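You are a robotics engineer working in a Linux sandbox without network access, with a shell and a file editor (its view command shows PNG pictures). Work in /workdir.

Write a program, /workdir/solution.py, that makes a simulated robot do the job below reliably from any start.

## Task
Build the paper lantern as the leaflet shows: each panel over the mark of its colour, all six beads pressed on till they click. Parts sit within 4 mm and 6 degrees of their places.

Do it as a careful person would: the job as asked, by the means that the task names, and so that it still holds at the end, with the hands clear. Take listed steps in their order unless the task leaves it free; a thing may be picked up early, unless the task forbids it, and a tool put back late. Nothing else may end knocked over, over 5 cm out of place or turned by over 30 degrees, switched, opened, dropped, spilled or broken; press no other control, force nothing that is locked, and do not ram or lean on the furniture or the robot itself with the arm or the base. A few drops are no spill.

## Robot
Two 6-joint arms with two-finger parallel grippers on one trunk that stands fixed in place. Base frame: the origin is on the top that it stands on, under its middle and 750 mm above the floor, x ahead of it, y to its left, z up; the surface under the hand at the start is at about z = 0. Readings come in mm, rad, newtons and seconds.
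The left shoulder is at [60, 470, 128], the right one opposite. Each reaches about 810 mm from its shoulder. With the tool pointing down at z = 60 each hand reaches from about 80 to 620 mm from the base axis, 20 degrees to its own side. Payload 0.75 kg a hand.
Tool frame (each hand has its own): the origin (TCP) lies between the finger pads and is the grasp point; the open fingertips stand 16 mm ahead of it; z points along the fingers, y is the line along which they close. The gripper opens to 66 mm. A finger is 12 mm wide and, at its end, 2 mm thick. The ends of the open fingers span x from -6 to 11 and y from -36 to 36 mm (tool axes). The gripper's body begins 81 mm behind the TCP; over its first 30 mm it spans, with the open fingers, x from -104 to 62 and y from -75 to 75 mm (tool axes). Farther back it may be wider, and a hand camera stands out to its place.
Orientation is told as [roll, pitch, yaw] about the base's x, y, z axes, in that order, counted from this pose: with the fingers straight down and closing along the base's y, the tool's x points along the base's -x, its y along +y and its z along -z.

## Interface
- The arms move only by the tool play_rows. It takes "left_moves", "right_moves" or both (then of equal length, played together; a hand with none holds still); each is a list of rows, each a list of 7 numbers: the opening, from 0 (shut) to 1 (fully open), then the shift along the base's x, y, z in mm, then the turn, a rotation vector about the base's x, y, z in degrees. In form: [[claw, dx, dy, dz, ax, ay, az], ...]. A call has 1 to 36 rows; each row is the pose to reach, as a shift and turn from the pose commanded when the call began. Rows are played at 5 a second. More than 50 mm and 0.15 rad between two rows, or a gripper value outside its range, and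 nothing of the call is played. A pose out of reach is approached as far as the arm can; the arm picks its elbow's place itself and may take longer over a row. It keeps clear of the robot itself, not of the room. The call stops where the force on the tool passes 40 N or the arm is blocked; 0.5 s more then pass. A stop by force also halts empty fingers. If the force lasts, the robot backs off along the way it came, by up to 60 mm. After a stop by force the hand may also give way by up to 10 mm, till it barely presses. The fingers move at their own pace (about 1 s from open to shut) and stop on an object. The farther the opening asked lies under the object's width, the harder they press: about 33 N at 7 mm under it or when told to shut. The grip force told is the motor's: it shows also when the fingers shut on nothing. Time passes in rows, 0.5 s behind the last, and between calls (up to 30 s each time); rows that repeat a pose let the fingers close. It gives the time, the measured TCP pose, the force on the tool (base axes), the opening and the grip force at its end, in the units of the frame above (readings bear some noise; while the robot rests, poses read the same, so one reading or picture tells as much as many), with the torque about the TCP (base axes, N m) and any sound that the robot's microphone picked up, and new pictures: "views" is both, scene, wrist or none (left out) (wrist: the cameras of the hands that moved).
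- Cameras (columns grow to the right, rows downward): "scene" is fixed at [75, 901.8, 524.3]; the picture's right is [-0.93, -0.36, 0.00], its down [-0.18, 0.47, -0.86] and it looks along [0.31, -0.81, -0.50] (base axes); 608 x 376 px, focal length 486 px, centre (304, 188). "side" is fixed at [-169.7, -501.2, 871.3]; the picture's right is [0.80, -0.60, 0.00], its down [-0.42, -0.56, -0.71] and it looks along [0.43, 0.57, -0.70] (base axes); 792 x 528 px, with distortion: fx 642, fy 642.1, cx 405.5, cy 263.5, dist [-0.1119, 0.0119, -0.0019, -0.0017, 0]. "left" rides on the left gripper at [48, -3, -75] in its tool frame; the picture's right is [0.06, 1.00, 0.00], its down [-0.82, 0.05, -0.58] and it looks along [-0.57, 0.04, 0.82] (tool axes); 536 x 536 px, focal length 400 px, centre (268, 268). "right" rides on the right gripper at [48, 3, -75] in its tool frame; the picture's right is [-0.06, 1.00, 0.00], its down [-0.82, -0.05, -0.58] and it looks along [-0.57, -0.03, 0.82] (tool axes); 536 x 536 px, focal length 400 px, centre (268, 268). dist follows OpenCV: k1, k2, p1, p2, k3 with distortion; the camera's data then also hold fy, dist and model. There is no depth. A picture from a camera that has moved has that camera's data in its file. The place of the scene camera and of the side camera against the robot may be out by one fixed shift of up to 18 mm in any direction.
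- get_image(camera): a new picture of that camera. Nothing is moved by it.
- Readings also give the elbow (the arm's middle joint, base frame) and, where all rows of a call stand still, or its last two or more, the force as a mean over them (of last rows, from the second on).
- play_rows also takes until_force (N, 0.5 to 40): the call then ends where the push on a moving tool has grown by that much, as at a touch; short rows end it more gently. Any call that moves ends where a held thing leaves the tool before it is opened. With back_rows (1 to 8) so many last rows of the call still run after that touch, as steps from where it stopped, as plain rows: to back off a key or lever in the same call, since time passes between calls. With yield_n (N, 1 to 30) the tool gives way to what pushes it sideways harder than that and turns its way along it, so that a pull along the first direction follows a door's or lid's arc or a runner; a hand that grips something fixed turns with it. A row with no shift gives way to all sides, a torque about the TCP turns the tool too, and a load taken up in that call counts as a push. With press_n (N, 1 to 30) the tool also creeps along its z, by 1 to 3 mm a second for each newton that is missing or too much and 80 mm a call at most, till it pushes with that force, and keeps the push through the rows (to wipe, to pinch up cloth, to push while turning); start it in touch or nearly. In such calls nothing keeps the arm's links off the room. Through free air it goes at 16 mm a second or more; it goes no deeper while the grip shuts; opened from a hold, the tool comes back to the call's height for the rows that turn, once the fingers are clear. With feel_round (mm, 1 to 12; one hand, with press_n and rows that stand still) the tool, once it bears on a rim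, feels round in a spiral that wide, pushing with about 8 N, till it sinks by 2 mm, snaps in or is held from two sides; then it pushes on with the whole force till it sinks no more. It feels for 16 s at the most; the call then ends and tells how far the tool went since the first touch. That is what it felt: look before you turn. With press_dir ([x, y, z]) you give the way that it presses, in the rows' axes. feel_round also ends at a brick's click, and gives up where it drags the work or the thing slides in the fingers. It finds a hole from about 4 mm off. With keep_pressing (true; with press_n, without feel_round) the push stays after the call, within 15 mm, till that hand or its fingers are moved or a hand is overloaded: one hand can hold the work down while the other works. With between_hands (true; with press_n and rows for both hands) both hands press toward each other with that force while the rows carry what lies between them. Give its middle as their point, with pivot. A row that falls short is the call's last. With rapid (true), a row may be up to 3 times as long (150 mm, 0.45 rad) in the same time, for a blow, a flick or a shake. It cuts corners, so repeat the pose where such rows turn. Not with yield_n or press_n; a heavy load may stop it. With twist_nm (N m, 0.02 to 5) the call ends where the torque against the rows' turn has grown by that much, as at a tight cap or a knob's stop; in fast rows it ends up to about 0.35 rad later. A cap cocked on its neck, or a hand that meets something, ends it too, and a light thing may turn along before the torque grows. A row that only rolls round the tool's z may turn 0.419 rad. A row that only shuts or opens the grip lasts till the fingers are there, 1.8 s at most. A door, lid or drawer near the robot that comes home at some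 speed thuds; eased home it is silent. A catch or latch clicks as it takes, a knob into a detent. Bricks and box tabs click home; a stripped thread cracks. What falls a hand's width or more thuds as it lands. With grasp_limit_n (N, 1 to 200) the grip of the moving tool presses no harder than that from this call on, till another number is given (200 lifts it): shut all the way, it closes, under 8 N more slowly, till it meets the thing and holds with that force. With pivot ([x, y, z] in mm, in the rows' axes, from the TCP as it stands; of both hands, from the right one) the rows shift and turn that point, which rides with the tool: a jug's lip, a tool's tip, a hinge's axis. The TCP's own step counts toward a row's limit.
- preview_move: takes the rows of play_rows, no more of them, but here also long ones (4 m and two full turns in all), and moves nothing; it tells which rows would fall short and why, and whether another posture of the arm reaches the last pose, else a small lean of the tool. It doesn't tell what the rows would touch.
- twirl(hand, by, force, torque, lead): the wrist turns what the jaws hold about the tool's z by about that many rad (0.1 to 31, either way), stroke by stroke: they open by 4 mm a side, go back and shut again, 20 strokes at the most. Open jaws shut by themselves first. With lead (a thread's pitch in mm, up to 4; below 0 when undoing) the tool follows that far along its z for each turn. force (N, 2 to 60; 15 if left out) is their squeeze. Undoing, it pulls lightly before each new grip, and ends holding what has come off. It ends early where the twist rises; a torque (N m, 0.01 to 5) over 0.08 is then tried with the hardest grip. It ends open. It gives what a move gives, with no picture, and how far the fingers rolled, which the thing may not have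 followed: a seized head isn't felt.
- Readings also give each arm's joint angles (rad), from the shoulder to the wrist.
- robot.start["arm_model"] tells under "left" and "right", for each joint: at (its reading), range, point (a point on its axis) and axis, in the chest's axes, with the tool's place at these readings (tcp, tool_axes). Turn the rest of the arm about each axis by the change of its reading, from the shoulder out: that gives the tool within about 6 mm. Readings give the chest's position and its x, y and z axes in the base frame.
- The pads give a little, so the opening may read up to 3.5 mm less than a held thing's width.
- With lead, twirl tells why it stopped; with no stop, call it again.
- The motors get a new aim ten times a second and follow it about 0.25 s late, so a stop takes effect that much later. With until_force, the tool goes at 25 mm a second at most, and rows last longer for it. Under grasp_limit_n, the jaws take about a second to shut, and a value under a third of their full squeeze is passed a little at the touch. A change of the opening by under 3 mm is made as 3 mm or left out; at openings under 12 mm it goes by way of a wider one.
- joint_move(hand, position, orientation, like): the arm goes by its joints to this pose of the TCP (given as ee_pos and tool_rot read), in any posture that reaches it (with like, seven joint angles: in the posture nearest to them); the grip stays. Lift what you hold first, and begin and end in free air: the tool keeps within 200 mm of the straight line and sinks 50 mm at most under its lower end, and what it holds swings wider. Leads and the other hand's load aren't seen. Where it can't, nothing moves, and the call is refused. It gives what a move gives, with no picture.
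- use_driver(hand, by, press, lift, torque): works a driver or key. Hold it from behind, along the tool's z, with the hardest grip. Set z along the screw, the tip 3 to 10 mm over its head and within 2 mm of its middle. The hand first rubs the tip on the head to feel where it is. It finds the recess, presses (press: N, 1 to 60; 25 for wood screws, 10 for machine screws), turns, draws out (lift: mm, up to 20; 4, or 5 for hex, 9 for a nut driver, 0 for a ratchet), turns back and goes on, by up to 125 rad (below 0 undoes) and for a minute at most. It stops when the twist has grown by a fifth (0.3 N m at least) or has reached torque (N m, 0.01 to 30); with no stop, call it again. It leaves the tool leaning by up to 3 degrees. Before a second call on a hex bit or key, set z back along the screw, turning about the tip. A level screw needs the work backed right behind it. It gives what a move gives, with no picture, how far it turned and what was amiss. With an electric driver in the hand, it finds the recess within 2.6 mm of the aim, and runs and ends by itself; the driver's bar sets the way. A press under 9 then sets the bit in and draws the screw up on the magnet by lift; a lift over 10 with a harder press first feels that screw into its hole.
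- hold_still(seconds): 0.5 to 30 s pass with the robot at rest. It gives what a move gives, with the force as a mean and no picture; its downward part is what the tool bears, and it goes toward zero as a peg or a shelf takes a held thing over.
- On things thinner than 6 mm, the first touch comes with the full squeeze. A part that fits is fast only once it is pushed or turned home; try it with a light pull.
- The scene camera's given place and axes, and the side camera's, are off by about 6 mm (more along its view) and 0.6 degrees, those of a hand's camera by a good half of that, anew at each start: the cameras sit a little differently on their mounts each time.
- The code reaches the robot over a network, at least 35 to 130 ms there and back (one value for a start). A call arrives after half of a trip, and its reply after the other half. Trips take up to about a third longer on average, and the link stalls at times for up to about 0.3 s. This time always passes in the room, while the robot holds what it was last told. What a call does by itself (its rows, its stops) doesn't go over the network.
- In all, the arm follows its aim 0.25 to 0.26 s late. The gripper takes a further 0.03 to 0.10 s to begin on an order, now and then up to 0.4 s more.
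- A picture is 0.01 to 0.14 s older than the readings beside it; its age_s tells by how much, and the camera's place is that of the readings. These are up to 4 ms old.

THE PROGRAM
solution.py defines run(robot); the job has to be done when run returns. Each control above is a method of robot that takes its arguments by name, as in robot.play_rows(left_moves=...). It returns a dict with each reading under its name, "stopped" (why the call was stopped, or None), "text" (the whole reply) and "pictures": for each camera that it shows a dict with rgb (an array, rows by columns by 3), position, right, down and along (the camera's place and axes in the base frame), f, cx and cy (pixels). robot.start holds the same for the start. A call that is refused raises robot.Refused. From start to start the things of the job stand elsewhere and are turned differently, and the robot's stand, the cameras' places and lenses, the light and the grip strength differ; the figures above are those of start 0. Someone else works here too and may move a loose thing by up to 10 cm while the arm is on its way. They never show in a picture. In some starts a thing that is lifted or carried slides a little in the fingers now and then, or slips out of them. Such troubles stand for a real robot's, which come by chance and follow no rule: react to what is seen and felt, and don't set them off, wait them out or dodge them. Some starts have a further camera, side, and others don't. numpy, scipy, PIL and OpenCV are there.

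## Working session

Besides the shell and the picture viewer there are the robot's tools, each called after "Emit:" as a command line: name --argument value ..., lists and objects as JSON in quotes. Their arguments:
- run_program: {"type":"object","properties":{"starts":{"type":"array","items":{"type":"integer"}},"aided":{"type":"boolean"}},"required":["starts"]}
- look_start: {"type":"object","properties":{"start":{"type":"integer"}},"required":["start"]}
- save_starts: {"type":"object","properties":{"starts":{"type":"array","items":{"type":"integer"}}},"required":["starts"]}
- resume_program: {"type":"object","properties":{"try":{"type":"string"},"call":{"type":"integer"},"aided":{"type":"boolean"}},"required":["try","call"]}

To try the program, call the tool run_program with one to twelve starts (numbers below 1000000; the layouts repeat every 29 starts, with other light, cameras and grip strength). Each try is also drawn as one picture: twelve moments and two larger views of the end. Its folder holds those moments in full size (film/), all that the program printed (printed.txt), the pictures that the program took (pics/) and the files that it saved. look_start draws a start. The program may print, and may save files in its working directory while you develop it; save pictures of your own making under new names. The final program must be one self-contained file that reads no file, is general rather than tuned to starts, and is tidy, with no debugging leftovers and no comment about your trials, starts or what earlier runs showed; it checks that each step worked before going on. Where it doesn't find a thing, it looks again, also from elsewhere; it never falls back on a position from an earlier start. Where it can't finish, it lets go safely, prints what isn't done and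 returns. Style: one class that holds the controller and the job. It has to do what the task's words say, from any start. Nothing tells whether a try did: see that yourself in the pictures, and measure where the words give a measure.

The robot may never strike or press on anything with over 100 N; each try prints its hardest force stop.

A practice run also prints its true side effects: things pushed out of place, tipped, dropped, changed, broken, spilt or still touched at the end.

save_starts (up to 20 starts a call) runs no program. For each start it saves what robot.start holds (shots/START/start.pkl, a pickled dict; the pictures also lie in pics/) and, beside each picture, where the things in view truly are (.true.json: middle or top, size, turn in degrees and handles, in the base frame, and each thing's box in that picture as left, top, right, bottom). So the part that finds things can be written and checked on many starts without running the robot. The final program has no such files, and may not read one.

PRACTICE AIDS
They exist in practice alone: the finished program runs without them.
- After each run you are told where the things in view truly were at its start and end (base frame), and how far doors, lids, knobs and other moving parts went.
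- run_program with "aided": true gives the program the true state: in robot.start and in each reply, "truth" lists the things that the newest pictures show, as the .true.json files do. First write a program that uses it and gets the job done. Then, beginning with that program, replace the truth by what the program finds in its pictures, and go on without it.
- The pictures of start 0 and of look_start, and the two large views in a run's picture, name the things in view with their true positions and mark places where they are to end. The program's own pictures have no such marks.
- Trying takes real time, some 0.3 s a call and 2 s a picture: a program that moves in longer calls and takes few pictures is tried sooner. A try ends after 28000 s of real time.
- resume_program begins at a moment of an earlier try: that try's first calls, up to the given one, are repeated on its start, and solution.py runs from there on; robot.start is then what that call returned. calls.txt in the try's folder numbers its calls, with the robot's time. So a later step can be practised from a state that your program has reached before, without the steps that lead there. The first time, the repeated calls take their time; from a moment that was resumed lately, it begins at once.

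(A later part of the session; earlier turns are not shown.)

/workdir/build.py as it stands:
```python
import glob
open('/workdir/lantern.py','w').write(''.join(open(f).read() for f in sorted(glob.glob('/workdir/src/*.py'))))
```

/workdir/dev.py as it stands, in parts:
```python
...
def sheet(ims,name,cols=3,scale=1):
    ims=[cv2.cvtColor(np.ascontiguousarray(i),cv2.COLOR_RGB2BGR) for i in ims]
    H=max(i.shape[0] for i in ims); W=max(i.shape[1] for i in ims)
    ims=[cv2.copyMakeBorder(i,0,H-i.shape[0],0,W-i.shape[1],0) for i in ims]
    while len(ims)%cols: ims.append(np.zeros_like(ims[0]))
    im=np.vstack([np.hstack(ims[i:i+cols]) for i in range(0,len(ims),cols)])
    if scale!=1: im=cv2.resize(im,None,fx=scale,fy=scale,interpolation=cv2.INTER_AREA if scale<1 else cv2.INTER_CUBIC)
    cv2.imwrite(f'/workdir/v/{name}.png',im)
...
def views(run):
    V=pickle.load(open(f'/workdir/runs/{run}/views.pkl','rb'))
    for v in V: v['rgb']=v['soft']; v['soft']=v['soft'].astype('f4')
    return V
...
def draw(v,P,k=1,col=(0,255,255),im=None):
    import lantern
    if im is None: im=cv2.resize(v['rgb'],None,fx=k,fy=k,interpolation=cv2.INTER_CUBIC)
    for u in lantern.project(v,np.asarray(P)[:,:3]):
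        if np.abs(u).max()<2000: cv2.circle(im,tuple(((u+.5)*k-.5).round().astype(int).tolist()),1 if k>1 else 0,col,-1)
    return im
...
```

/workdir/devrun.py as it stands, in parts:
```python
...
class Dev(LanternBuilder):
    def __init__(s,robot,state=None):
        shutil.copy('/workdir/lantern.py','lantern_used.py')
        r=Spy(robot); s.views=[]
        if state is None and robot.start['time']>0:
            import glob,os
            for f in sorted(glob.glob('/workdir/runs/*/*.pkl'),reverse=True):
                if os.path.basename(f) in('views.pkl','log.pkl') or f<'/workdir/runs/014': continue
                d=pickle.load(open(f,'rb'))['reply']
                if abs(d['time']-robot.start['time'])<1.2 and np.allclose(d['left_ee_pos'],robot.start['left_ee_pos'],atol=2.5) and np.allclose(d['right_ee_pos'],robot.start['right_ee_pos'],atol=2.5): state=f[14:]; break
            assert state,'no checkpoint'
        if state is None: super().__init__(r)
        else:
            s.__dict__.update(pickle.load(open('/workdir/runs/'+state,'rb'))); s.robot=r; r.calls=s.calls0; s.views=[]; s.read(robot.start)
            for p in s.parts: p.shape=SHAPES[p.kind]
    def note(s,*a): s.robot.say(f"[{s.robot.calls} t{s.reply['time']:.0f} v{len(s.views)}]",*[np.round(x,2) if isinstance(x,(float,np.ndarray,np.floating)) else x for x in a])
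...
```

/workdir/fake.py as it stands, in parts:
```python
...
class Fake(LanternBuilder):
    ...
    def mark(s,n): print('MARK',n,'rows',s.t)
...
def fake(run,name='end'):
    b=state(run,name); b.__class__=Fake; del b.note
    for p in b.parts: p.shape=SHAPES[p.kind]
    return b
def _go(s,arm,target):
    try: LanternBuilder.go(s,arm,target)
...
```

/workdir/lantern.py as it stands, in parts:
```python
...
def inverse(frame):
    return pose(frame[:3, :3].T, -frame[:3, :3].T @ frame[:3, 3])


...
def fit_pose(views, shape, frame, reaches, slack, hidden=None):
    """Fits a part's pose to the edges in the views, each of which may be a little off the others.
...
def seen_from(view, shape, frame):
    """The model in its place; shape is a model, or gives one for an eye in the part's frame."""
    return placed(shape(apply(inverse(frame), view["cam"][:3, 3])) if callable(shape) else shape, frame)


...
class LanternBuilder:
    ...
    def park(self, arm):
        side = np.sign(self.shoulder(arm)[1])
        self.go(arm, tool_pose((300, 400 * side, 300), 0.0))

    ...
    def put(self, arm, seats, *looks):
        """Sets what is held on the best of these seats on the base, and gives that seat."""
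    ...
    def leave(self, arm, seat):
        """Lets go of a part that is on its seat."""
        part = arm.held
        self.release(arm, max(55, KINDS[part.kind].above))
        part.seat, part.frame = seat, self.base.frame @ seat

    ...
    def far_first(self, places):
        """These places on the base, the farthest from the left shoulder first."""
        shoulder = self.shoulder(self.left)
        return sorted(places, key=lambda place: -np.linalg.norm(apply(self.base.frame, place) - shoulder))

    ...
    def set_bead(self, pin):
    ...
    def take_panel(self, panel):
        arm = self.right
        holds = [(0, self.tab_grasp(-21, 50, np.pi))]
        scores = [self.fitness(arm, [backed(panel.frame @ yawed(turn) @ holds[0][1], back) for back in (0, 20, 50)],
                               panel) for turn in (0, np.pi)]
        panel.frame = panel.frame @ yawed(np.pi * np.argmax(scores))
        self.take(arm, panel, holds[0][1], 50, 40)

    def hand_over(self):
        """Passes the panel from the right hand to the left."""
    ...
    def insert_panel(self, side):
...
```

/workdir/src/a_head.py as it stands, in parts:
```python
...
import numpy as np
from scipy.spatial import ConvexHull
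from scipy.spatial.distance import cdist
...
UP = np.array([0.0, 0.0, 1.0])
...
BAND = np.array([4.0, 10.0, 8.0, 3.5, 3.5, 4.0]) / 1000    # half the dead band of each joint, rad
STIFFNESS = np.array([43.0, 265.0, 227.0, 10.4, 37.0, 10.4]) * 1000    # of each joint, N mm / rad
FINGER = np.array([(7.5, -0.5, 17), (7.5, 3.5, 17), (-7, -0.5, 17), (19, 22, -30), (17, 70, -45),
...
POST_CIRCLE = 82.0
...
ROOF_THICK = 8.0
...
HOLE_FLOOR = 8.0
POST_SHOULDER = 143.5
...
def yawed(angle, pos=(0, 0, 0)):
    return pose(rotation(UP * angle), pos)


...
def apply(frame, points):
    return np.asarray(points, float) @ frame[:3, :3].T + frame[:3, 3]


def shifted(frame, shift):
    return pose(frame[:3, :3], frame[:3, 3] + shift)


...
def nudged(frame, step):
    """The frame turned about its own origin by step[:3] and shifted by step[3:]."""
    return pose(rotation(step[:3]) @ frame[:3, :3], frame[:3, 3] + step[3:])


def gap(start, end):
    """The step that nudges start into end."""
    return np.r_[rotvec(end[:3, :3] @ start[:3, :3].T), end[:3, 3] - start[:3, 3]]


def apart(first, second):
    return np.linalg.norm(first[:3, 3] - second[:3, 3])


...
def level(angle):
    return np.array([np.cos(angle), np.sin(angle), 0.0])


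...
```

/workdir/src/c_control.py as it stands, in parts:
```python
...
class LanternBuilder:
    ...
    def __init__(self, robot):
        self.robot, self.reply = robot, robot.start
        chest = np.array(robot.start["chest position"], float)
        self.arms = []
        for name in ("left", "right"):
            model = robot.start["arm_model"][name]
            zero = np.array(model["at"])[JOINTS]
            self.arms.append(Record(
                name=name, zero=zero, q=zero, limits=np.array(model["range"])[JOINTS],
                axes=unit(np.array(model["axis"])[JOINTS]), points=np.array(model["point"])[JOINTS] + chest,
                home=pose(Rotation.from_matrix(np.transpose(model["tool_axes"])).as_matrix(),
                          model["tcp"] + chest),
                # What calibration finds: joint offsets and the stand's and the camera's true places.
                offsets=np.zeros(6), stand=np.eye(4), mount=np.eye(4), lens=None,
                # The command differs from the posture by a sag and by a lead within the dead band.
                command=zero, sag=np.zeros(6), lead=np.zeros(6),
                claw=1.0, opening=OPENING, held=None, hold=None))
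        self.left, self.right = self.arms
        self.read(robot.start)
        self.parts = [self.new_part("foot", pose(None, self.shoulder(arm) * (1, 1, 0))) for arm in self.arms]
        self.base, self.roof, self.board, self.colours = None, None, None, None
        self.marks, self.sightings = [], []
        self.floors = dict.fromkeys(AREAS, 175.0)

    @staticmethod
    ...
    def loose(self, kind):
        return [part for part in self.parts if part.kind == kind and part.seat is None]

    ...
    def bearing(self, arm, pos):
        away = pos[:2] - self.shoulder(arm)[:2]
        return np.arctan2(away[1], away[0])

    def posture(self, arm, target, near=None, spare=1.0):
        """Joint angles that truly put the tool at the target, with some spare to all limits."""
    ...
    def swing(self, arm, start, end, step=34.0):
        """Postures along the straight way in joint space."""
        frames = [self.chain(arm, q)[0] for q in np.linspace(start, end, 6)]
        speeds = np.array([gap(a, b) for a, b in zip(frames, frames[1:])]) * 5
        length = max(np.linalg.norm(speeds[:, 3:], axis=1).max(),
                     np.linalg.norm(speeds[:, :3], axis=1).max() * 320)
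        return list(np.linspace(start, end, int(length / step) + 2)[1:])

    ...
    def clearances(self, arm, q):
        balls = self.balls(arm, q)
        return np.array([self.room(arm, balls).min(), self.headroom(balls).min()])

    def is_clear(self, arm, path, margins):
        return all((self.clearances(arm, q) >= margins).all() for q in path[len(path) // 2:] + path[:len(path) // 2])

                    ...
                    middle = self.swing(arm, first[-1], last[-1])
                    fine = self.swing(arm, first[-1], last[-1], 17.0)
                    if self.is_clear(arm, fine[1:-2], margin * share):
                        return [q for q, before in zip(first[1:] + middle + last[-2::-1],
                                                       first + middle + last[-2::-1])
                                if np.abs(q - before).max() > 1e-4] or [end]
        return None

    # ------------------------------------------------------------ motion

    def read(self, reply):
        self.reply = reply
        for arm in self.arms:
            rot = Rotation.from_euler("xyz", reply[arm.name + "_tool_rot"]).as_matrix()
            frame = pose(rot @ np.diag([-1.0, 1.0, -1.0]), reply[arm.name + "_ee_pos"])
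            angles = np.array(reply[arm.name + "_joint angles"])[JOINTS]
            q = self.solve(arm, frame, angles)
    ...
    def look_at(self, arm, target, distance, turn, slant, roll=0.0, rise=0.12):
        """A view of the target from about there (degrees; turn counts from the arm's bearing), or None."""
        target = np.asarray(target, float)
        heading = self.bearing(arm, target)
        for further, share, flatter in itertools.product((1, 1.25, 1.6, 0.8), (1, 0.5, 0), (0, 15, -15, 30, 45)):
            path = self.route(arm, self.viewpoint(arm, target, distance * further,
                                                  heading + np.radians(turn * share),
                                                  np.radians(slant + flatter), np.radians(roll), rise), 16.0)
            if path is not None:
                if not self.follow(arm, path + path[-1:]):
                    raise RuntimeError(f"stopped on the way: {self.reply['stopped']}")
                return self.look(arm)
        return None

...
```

```bash
cd /workdir; cut -c1-190 runs/024_start0/dbg.txt | tail -n +7
```

```text
[237 t403 v4] plan left roof [ 239. -150.    8.] score 6.6 lean 20 cpu 0.1
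[237 t403 v4] plan right roof [ 239. -150.    8.] score -3.8 lean 50 cpu 1.4
[239 t410 v5]   fit roof 1 share 0.75 good 189 [0.2 0.2 0. ] [-2.  -0.3 -0. ]
[243 t416 v5]   settle 0.43 in 4
[244 t418 v5]   slide lag [-1.7 -1.2  1.7] [-1.8, 5.5, 0.2] open 48.3
[245 t419 v5]   grip left 0 -> 24.8 32.9
[247 t421 v6]   fit roof 1 share 0.53 good 58 [-0.4 -0.3 -0.1] [-1.2 -0.5 -0.2]
[247 t421 v6] go:896 < put:1316 < set_roof:1365 < job:6 < main:72 RuntimeError: no clear way
[247 t421 v6] CHECKPOINT end
```

```bash
cd /workdir; python3 - <<'E'
c=open('src/c_control.py').read()
i=c.index("    def is_clear"); j=c.index("    # ------------------------------------------------------------ motion")
c=c[:i]+'''    def vias(self, arm, frames, count):
        """Postures above two poses, and so many more at random around them."""
        steps = [(UP * lift - pull * level(self.bearing(arm, frame[:3, 3])), frame)
                 for frame in frames for lift, pull in itertools.product((40, 100, 170, 240), (0, 80))]
        for k in range(count):
            frame, turn = frames[k % 2], gap(frames[k % 2], frames[1 - k % 2]) * (1, 1, 1, 0, 0, 0)
            shift = self.random.uniform((-120, -120, 10), (120, 120, 280)) * self.random.uniform(0.2, 1)
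            steps.append((shift, nudged(frame, turn * max(self.random.uniform(-1, 1), 0))))
        return [q for q in (self.posture(arm, shifted(frame, shift), spare=0.3) for shift, frame in steps)
                if q is not None]

    def route(self, arm, target, least=8.0, effort=4):
        """A clear way to the target, or None. The room that is asked for grows away from its ends."""
        end = self.posture(arm, target)
        if end is None or self.clearances(arm, end).min() < least:
            return None
        ends = [(self.tool(arm, q), self.clearances(arm, q) - 2) for q in (arm.q, end)]

        def is_clear(q):
            tool = self.tool(arm, q)
            need = np.min([room + np.array([slope, 0.4]) * apart(tool, frame) for frame, room in ends], 0)
            return (self.clearances(arm, q) >= np.minimum(need, margin)).all()

        def is_free(first, second):
            path = self.swing(arm, first, second, 16.0)[:-1]
            return all(map(is_clear, path[2::4] + path[::4] + path[1::2]))

        for count, margin, slope in ((None, 20, 0.25), (0, 20, 0.25), (60, 16, 0.15), (200, 10, 0.05))[:effort]:
            vias = [] if count is None else self.vias(arm, [frame for frame, _ in ends], count)
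            nodes = np.array([arm.q, end] + list(filter(is_clear, vias)))
            costs, checked = cdist(nodes * REACH, nodes * REACH) + 40, set()
            for _ in range(300):
                before = dijkstra(costs, indices=1, return_predecessors=True)[1]
                if before[0] < 0:
                    break
                edges = [(0, before[0])]
                while edges[-1][1] != 1:
                    edges.append((edges[-1][1], before[edges[-1][1]]))
                for edge in (edge for edge in edges if edge not in checked):
                    checked.add(edge)
                    if not is_free(*nodes[list(edge)]):
                        costs[edge] = costs[edge[::-1]] = 0
                        break
                else:
                    return [q for a, b in edges for q in self.swing(arm, nodes[a], nodes[b]) + [nodes[b]]][:-1]
        return None

'''+c[j:]
c=c.replace("np.radians(roll), rise), 16.0)","np.radians(roll), rise), 16.0, 3)")
c=c.replace("        self.marks, self.sightings = [], []\n","        self.marks, self.sightings = [], []\n        self.random = np.random.default_rng(0)\n")
open('src/c_control.py','w').write(c)
a=open('src/a_head.py').read()
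a=a.replace("from scipy.spatial import ConvexHull","from scipy.sparse.csgraph import dijkstra\nfrom scipy.spatial import ConvexHull")
a=a.replace("STIFFNESS =","REACH = np.array([400.0, 450.0, 400.0, 200.0, 250.0, 120.0])    # about how far each joint swings the hand, mm / rad\nSTIFFNESS =")
open('src/a_head.py','w').write(a)
for f,x,y in(('devrun.py',"            for p in s.parts: p.shape","            s.random=np.random.default_rng(0); s.colours=s.colours and tuple(s.colours)\n            for p in s.parts: p.shape"),('fake.py',"    return b\n","    b.random=np.random.default_rng(0); b.colours=tuple(b.colours)\n    return b\n")):
    s=open(f).read(); open(f,'w').write(s.replace(x,y))
E
python3 build.py; cat > t5.py <<'E'
from fake import *
b=fake('024_start0'); L,R=b.left,b.right
for p in b.loose('bead'): p.frame[2,3]=8
t=time.time()
seats = [yawed(k * np.pi / 3, (HOLE_FLOOR + POST_SHOULDER) * UP) for k in range(6)]
b.leave(L,b.put(L,seats,(350, -20, 55), (350, 25, 55))); b.park(R); b.mark('roof %.0f'%(time.time()-t))
pins=[apply(b.roof.seat,POST_CIRCLE*level(k*np.pi/3)+ROOF_THICK*UP) for k in range(6)]
for pin in b.far_first(pins): b.set_bead(pin); b.mark('beads %.0f'%(time.time()-t))
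b.park(L)
for c in ('red','yellow','green'):
  for side in [k for k in range(6) if b.colours[k]==c]:
    b.take_panel([p for p in b.loose('panel') if p.colour==c][0]); b.hand_over(); b.insert_panel(side); b.park(L); b.mark('%.0f'%(time.time()-t))
E
python3 t5.py 2>&1 | tail -20
```

```text
MARK roof 0 rows 132
MARK beads 2 rows 308
MARK beads 5 rows 484
MARK beads 8 rows 686
MARK beads 10 rows 881
MARK beads 12 rows 1077
MARK beads 14 rows 1268
MARK 16 rows 1609
MARK 19 rows 1948
MARK 21 rows 2283
MARK 24 rows 2612
MARK 26 rows 2933
MARK 29 rows 3252
```

Emit:
resume_program --try "022_start0" --call 228 --aided true

```text
start 0: the program ran to its end; ended at 716 s after 170 calls; force stops 0; side effects: none; picture: runs/025_start0/film.png
truly, at the start (base frame, mm): lantern base middle [234.0, 203.0, 20.0], turned -173.0 degrees; bamboo post middle [470.0, 505.0, 90.0], turned -90.0 degrees; bamboo post middle [470.0, 430.0, 90.0], turned -90.0 degrees; bamboo post middle [470.0, 355.0, 90.0], turned -90.0 degrees; bamboo post middle [410.0, 505.0, 90.0], turned -90.0 degrees; bamboo post middle [410.0, 430.0, 90.0], turned -90.0 degrees; bamboo post middle [410.0, 355.0, 90.0], turned -90.0 degrees; battery candle middle [300.0, 439.0, 42.0], turned -79.0 degrees; lantern roof middle [239.0, -147.0, 30.0], turned 104.0 degrees; red lantern panel middle [468.0, -69.0, 84.0], turned -90.0 degrees; yellow lantern panel middle [422.0, -69.0, 84.0], turned -90.0 degrees; green lantern panel middle [376.0, -69.0, 84.0], turned -90.0 degrees; red lantern panel middle [422.0, -159.0, 84.0], turned -90.0 degrees; yellow lantern panel middle [376.0, -159.0, 84.0], turned -90.0 degrees; green lantern panel middle [468.0, -159.0, 84.0], turned -90.0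 degrees; gold bead middle [358.0, 330.0, 18.0], turned 153.0 degrees
truly, at the end (base frame, mm): lantern base middle [234.0, 203.0, 20.0], turned -173.0 degrees; bamboo post middle [185.0, 268.0, 90.0], turned -143.0 degrees; bamboo post middle [152.0, 193.0, 90.0], turned -164.0 degrees; bamboo post middle [201.0, 126.0, 90.0], turned -163.0 degrees; bamboo post middle [266.0, 277.0, 90.0], turned -124.0 degrees; bamboo post middle [315.0, 212.0, 90.0], turned -118.0 degrees; bamboo post middle [283.0, 137.0, 90.0], turned -143.0 degrees; battery candle middle [234.0, 202.0, 66.0], turned -165.0 degrees; lantern roof middle [233.0, 202.0, 174.0], turned 126.0 degrees; red lantern panel middle [225.0, 272.0, 100.0], turned 6.0 degrees; yellow lantern panel middle [422.0, -69.0, 84.0], turned -90.0 degrees; green lantern panel middle [376.0, -69.0, 84.0], turned -90.0 degrees; red lantern panel middle [241.0, 131.0, 100.0], turned 6.0 degrees; yellow lantern panel middle [376.0, -159.0, 84.0], turned -90.0 degrees; green lantern panel middle [468.0, -159.0, 84.0], turned -90.0 degrees; gold bead middle [200.0, 126.0, 170.0], turned 63.0 degrees
```

```bash
cd /workdir; cut -c1-190 runs/025_start0/dbg.txt | tail -n +9
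```

```text
[239 t410 v5]   fit roof 1 share 0.72 good 183 [0.2 0.3 0.1] [-2.2  0.  -0.1]
[243 t416 v5]   settle 0.52 in 4
[244 t418 v5]   slide lag [-1.4 -0.6  0.3] [-3.3, 11.0, -1.0] open 48.3
[245 t419 v5]   grip left 0 -> 24.8 32.7
[247 t421 v6]   fit roof 1 share 0.47 good 51 [-0.4 -0.3  0.1] [-0.6 -0.7  0.1]
[253 t433 v9]   fit base 1 share 0.00 good 0 [0. 0. 0.] [0. 0. 0.]
[253 t433 v9]   fit base 1 share 0.66 good 291 [ 0.  -0.   0.2] [0.2 1.2 0.1]
[253 t433 v9]   fit base 1 share 0.64 good 244 [-0.1  0.1  0.1] [ 0.1  0.6 -0.2]
[253 t433 v9]   fit roof 3 share 0.55 good 488 [ 0.  -0.1 -0.2] [-1.3  0.1 -0. ]
[255 t437 v9]   settle 0.73 in 2
[256 t438 v9]   slide lag [-0.6  1.   0.3] [-0.1, -0.5, 1.1] open 24.8
[257 t440 v9]   slide lag [ 0.8 -0.2  1.5] [-0.1, -0.4, 4.4] open 24.8
[258 t442 v9]   grip left 48.0 -> 47.8 0.1
[264 t455 v11]   fit roof 2 share 0.73 good 428 [-0.  -0.1  0.3] [0.8 0.2 0.2]
[264 t455 v11] CHECKPOINT roof
[270 t468 v14] identify bead True [239.7 376.5   7.9] tilt 0
[270 t468 v14] plan left bead [240. 376.   8.] score -1.6 lean 0 cpu 1.3
[272 t472 v15]   fit bead 1 share 0.65 good 38 [-0.1  0.4  0. ] [0.1 0.2 0.1]
[275 t477 v15]   settle 0.34 in 3
[276 t478 v15]   slide lag [0.6 0.5 0.8] [0.1, -0.6, 2.8] open 29.8
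[277 t479 v15]   grip left 0 -> 15.9 33.2
[279 t481 v16]   fit bead 1 share 0.78 good 27 [ 0.  -0.5 -0.2] [-0.2  0.9  0.6]
[281 t486 v17]   fit roof 1 share 0.53 good 59 [-0.  -0.   0.1] [ 0.3 -0.2  0.1]
[281 t486 v17]   fit bead 1 share 0.62 good 21 [ 0.1 -0.8  0.1] [-0.5 -0.2 -1.1]
[286 t494 v17]   settle 1.08 in 5
[287 t495 v17]   slide lag [ 0.4  0.2 -0.9] [1.7, -0.3, 2.7] open 15.9
[288 t496 v17]   slide lag [ 0.7 -0.6  2.2] [3.3, -3.2, 11.2] open 15.9
[289 t498 v17]   push 8 [-41.8 -71.2   8.6] [-0.9, 0.8, 12.9] open 15.9
[291 t501 v17]   push 14 [-41.5 -70.3   8.3] [1.1, -0.5, 19.5] open 15.9
EVT 292 502.4 None ['heard: snap']
[293 t504 v17]   push 20 [-40.6 -68.5   6.2] [1.2, -0.3, 21.7] open 15.5
[295 t508 v17]   push 27 [-40.4 -68.1   5.8] [3.2, -2.3, 33.5] open 15.5
[297 t511 v17]   push 34 [-38.7 -66.6   2.6] [1.9, -2.0, 37.2] open 14.8
[299 t514 v17]   grip left 30.0 -> 29.8 0.1
[306 t527 v20] identify bead True [361.4 325.7   7.2] tilt 0
[306 t527 v20] plan left bead [361. 326.   7.] score -1.7 lean 0 cpu 1.0
[308 t532 v21]   fit bead 1 share 0.67 good 40 [-0.4 -0.2 -0. ] [-0.   0.1 -0.1]
[314 t542 v21]   settle 0.60 in 6
[315 t543 v21]   slide lag [-0.3  0.1 -1.5] [0.6, 1.2, 1.9] open 29.8
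[316 t544 v21]   grip left 0 -> 16.1 32.9
[318 t546 v22]   fit bead 1 share 0.68 good 23 [-0.2  0.1  0.1] [-0.4  0.8  0.7]
[320 t552 v23]   fit roof 1 share 0.57 good 49 [0.  0.  0.1] [ 0.1  0.3 -0. ]
[320 t552 v23]   fit bead 1 share 0.58 good 19 [-0.5  0.8  0.1] [-0.2 -3.9  1.1]
[321 t554 v23]   settle 0.65 in 1
[322 t555 v23]   slide lag [-1.  -0.8 -0.7] [-0.8, -0.2, 2.7] open 15.2
[323 t556 v23]   slide lag [ 0.3 -2.4  4.4] [0.0, -1.1, 10.6] open 15.2
[324 t558 v23]   push 8 [-86.   -0.1  10.8] [-1.1, 2.6, 11.8] open 15.2
[326 t561 v23]   push 14 [-87.8   2.   10. ] [1.2, 1.2, 16.7] open 15.2
[328 t564 v23]   push 20 [-89.    3.2   9.9] [2.6, -1.8, 24.2] open 15.2
EVT 330 567.7 None ['heard: snap']
[330 t568 v23]   push 27 [-88.8   3.1   9. ] [1.2, 2.3, 30.0] open 15.2
[332 t571 v23]   push 34 [-88.1   1.9   9. ] [2.3, 0.7, 36.6] open 15.2
[334 t574 v23]   grip left 30.0 -> 30.2 0.1
[335 t576 v23] CHECKPOINT beads
[338 t584 v24]   fit panel 1 share 0.49 good 34 [-0.3  0.2  0.3] [1.1 0.1 0. ]
[342 t590 v24]   settle 0.87 in 4
[343 t592 v24]   slide lag [-1.1 -0.5 -0.8] [-5.9, -3.6, -0.1] open 26.0
[344 t593 v24]   grip right 0 -> 10.8 33.3
[346 t595 v25]   fit panel 1 share 0.46 good 40 [-1.1 -0.9  0.9] [ 2.3 -3.6  1.5]
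[349 t606 v26]   fit panel 1 share 0.65 good 66 [-0.5  0.2 -0. ] [-2.6  2.   0.3]
[352 t611 v26]   settle 0.56 in 3
[353 t612 v26]   slide lag [-0.9  0.7  0.1] [-0.2, -1.5, 3.2] open 26.2
[354 t614 v26]   grip left 0 -> 10.8 33.2
[355 t615 v26]   grip right 26.0 -> 25.8 0.1
[361 t632 v28]   fit roof 1 share 0.78 good 133 [0. 0. 0.] [-0.5  0.4 -0.2]
[361 t632 v28]   fit roof 1 share 0.65 good 210 [-0.   0.1 -0.1] [-2.4  0.9 -0. ]
[361 t632 v28]   fit panel 2 share 0.53 good 157 [-0.4  1.9  0.1] [ 0.9 -0.1 -3.4]
[362 t634 v28]   settle 0.75 in 1
[363 t638 v28]   glide True [-0.7 -1.1 -0.5] [-0.3, -0.8, 2.5] open 10.8
[364 t641 v28]   glide True [0.9 2.  0.3] [-0.6, -0.7, 2.6] open 10.8
[365 t642 v28]   glide True [0.7 0.  0.6] [1.0, -1.5, 5.3] open 10.8
[366 t645 v28]   grip left 26.0 -> 25.8 0.0
[370 t656 v29]   fit panel 1 share 0.54 good 52 [-1.   0.6 -0.2] [ 0.4 -1.9 -0.2]
[372 t659 v29]   settle 1.10 in 2
[373 t661 v29]   slide lag [-0.2  0.1 -0.5] [-5.1, -3.7, -0.6] open 25.8
[374 t662 v29]   grip right 0 -> 10.9 33.2
[376 t664 v30]   fit panel 1 share 0.55 good 43 [0.1 0.2 0.7] [ 0.2  1.9 -1.1]
[379 t675 v31]   fit panel 1 share 0.63 good 59 [ 0.6 -0.7  0.5] [ 1.1 -1.3  0.1]
[382 t679 v31]   settle 0.50 in 3
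[383 t681 v31]   slide lag [-0.6  1.1  2.4] [1.1, -0.6, 2.4] open 25.8
[384 t682 v31]   grip left 0 -> 10.8 32.6
[385 t684 v31]   grip right 26.0 -> 25.8 0.0
[391 t699 v33]   fit roof 1 share 0.76 good 119 [ 0.   0.  -0.4] [-0.4 -0.7  0.1]
[391 t699 v33]   fit roof 1 share 0.62 good 77 [ 0.   0.  -0.4] [-2.  -0.2 -0. ]
[391 t699 v33]   fit panel 2 share 0.54 good 144 [-0.1  1.   0.4] [-0.5  0.6 -3. ]
[392 t700 v33]   settle 0.73 in 1
[393 t704 v33]   glide True [ 0.9  0.5 -1.7] [-0.8, 2.2, 0.4] open 10.8
[394 t708 v33]   glide True [3.1 2.9 0.2] [0.1, -0.7, 1.8] open 10.8
[395 t709 v33]   glide True [0.3 3.5 0.2] [0.5, 0.0, 3.1] open 10.8
[396 t711 v33]   grip left 26.0 -> 25.8 0.1
[398 t716 v33] CHECKPOINT end
```

```bash
cd /workdir
cat > t5.py <<'E'
from dev import *
from lantern import *
V=views('025_start0'); ims=[]
for i in (15,16,21,22):
    v=V[i]; F=v['held'][0][1]
    f=fit_pose([v],bead_model,F,(14,8,4,2),(.05,.05,.05,5,5,5)); print((inverse(v['tool'])@f.frame)[:3,3],v['opening'])
    ims.append(cv2.resize(draw(v,seen_from(v,bead_model,f.frame),2,(255,0,0))[130:560,300:730],(536,536)))
for i in (25,26,27,31):
    v=V[i]; F=v['held'][0][1]; ims.append(draw(v,seen_from(v,functools.partial(panel_model,'red'),F)))
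sheet(ims,'a',4,.8)
E
python3 t5.py; ls runs/025_start0/film
```

```text
[-0.14  0.87 20.21] 15.9
[-0.57  1.01 21.25] 15.9
[-0.35  0.76 18.33] 16.1
[-0.86  4.4  17.02] 15.2
00_382s.png
01_404s.png
02_426s.png
03_448s.png
04_472s.png
05_498s.png
06_555s.png
07_586s.png
08_617s.png
09_656s.png
10_691s.png
11_716s.png
```

View /workdir/v/a.png

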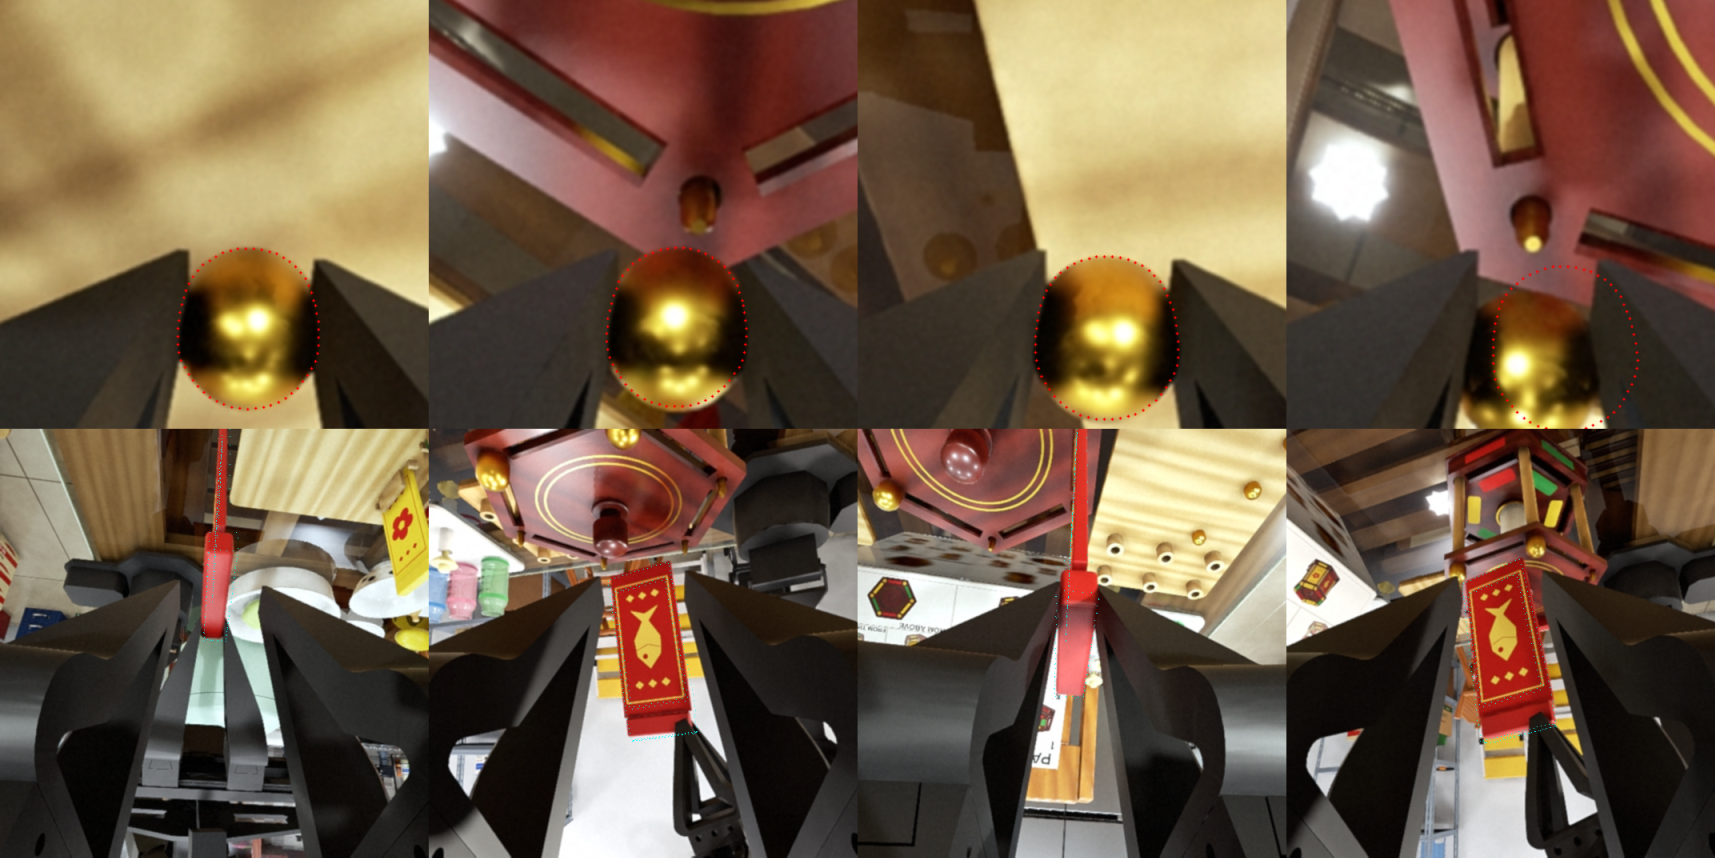

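```bash
cd /workdir; ls; wc -l src/*.py
```

```text
__pycache__
build.py
cal1.py
cal2.py
cal3.py
dev.py
devrun.py
fake.py
lantern.py
pics
runs
shots
solution.py
src
start0
t1.py
t2.py
t3.py
t4.py
t5.py
t6.py
v
  234 src/a_head.py
  400 src/b_vision.py
  463 src/c_control.py
  113 src/d_find.py
  128 src/e_hand.py
  144 src/f_job.py
    4 src/z_tail.py
 1486 total
```

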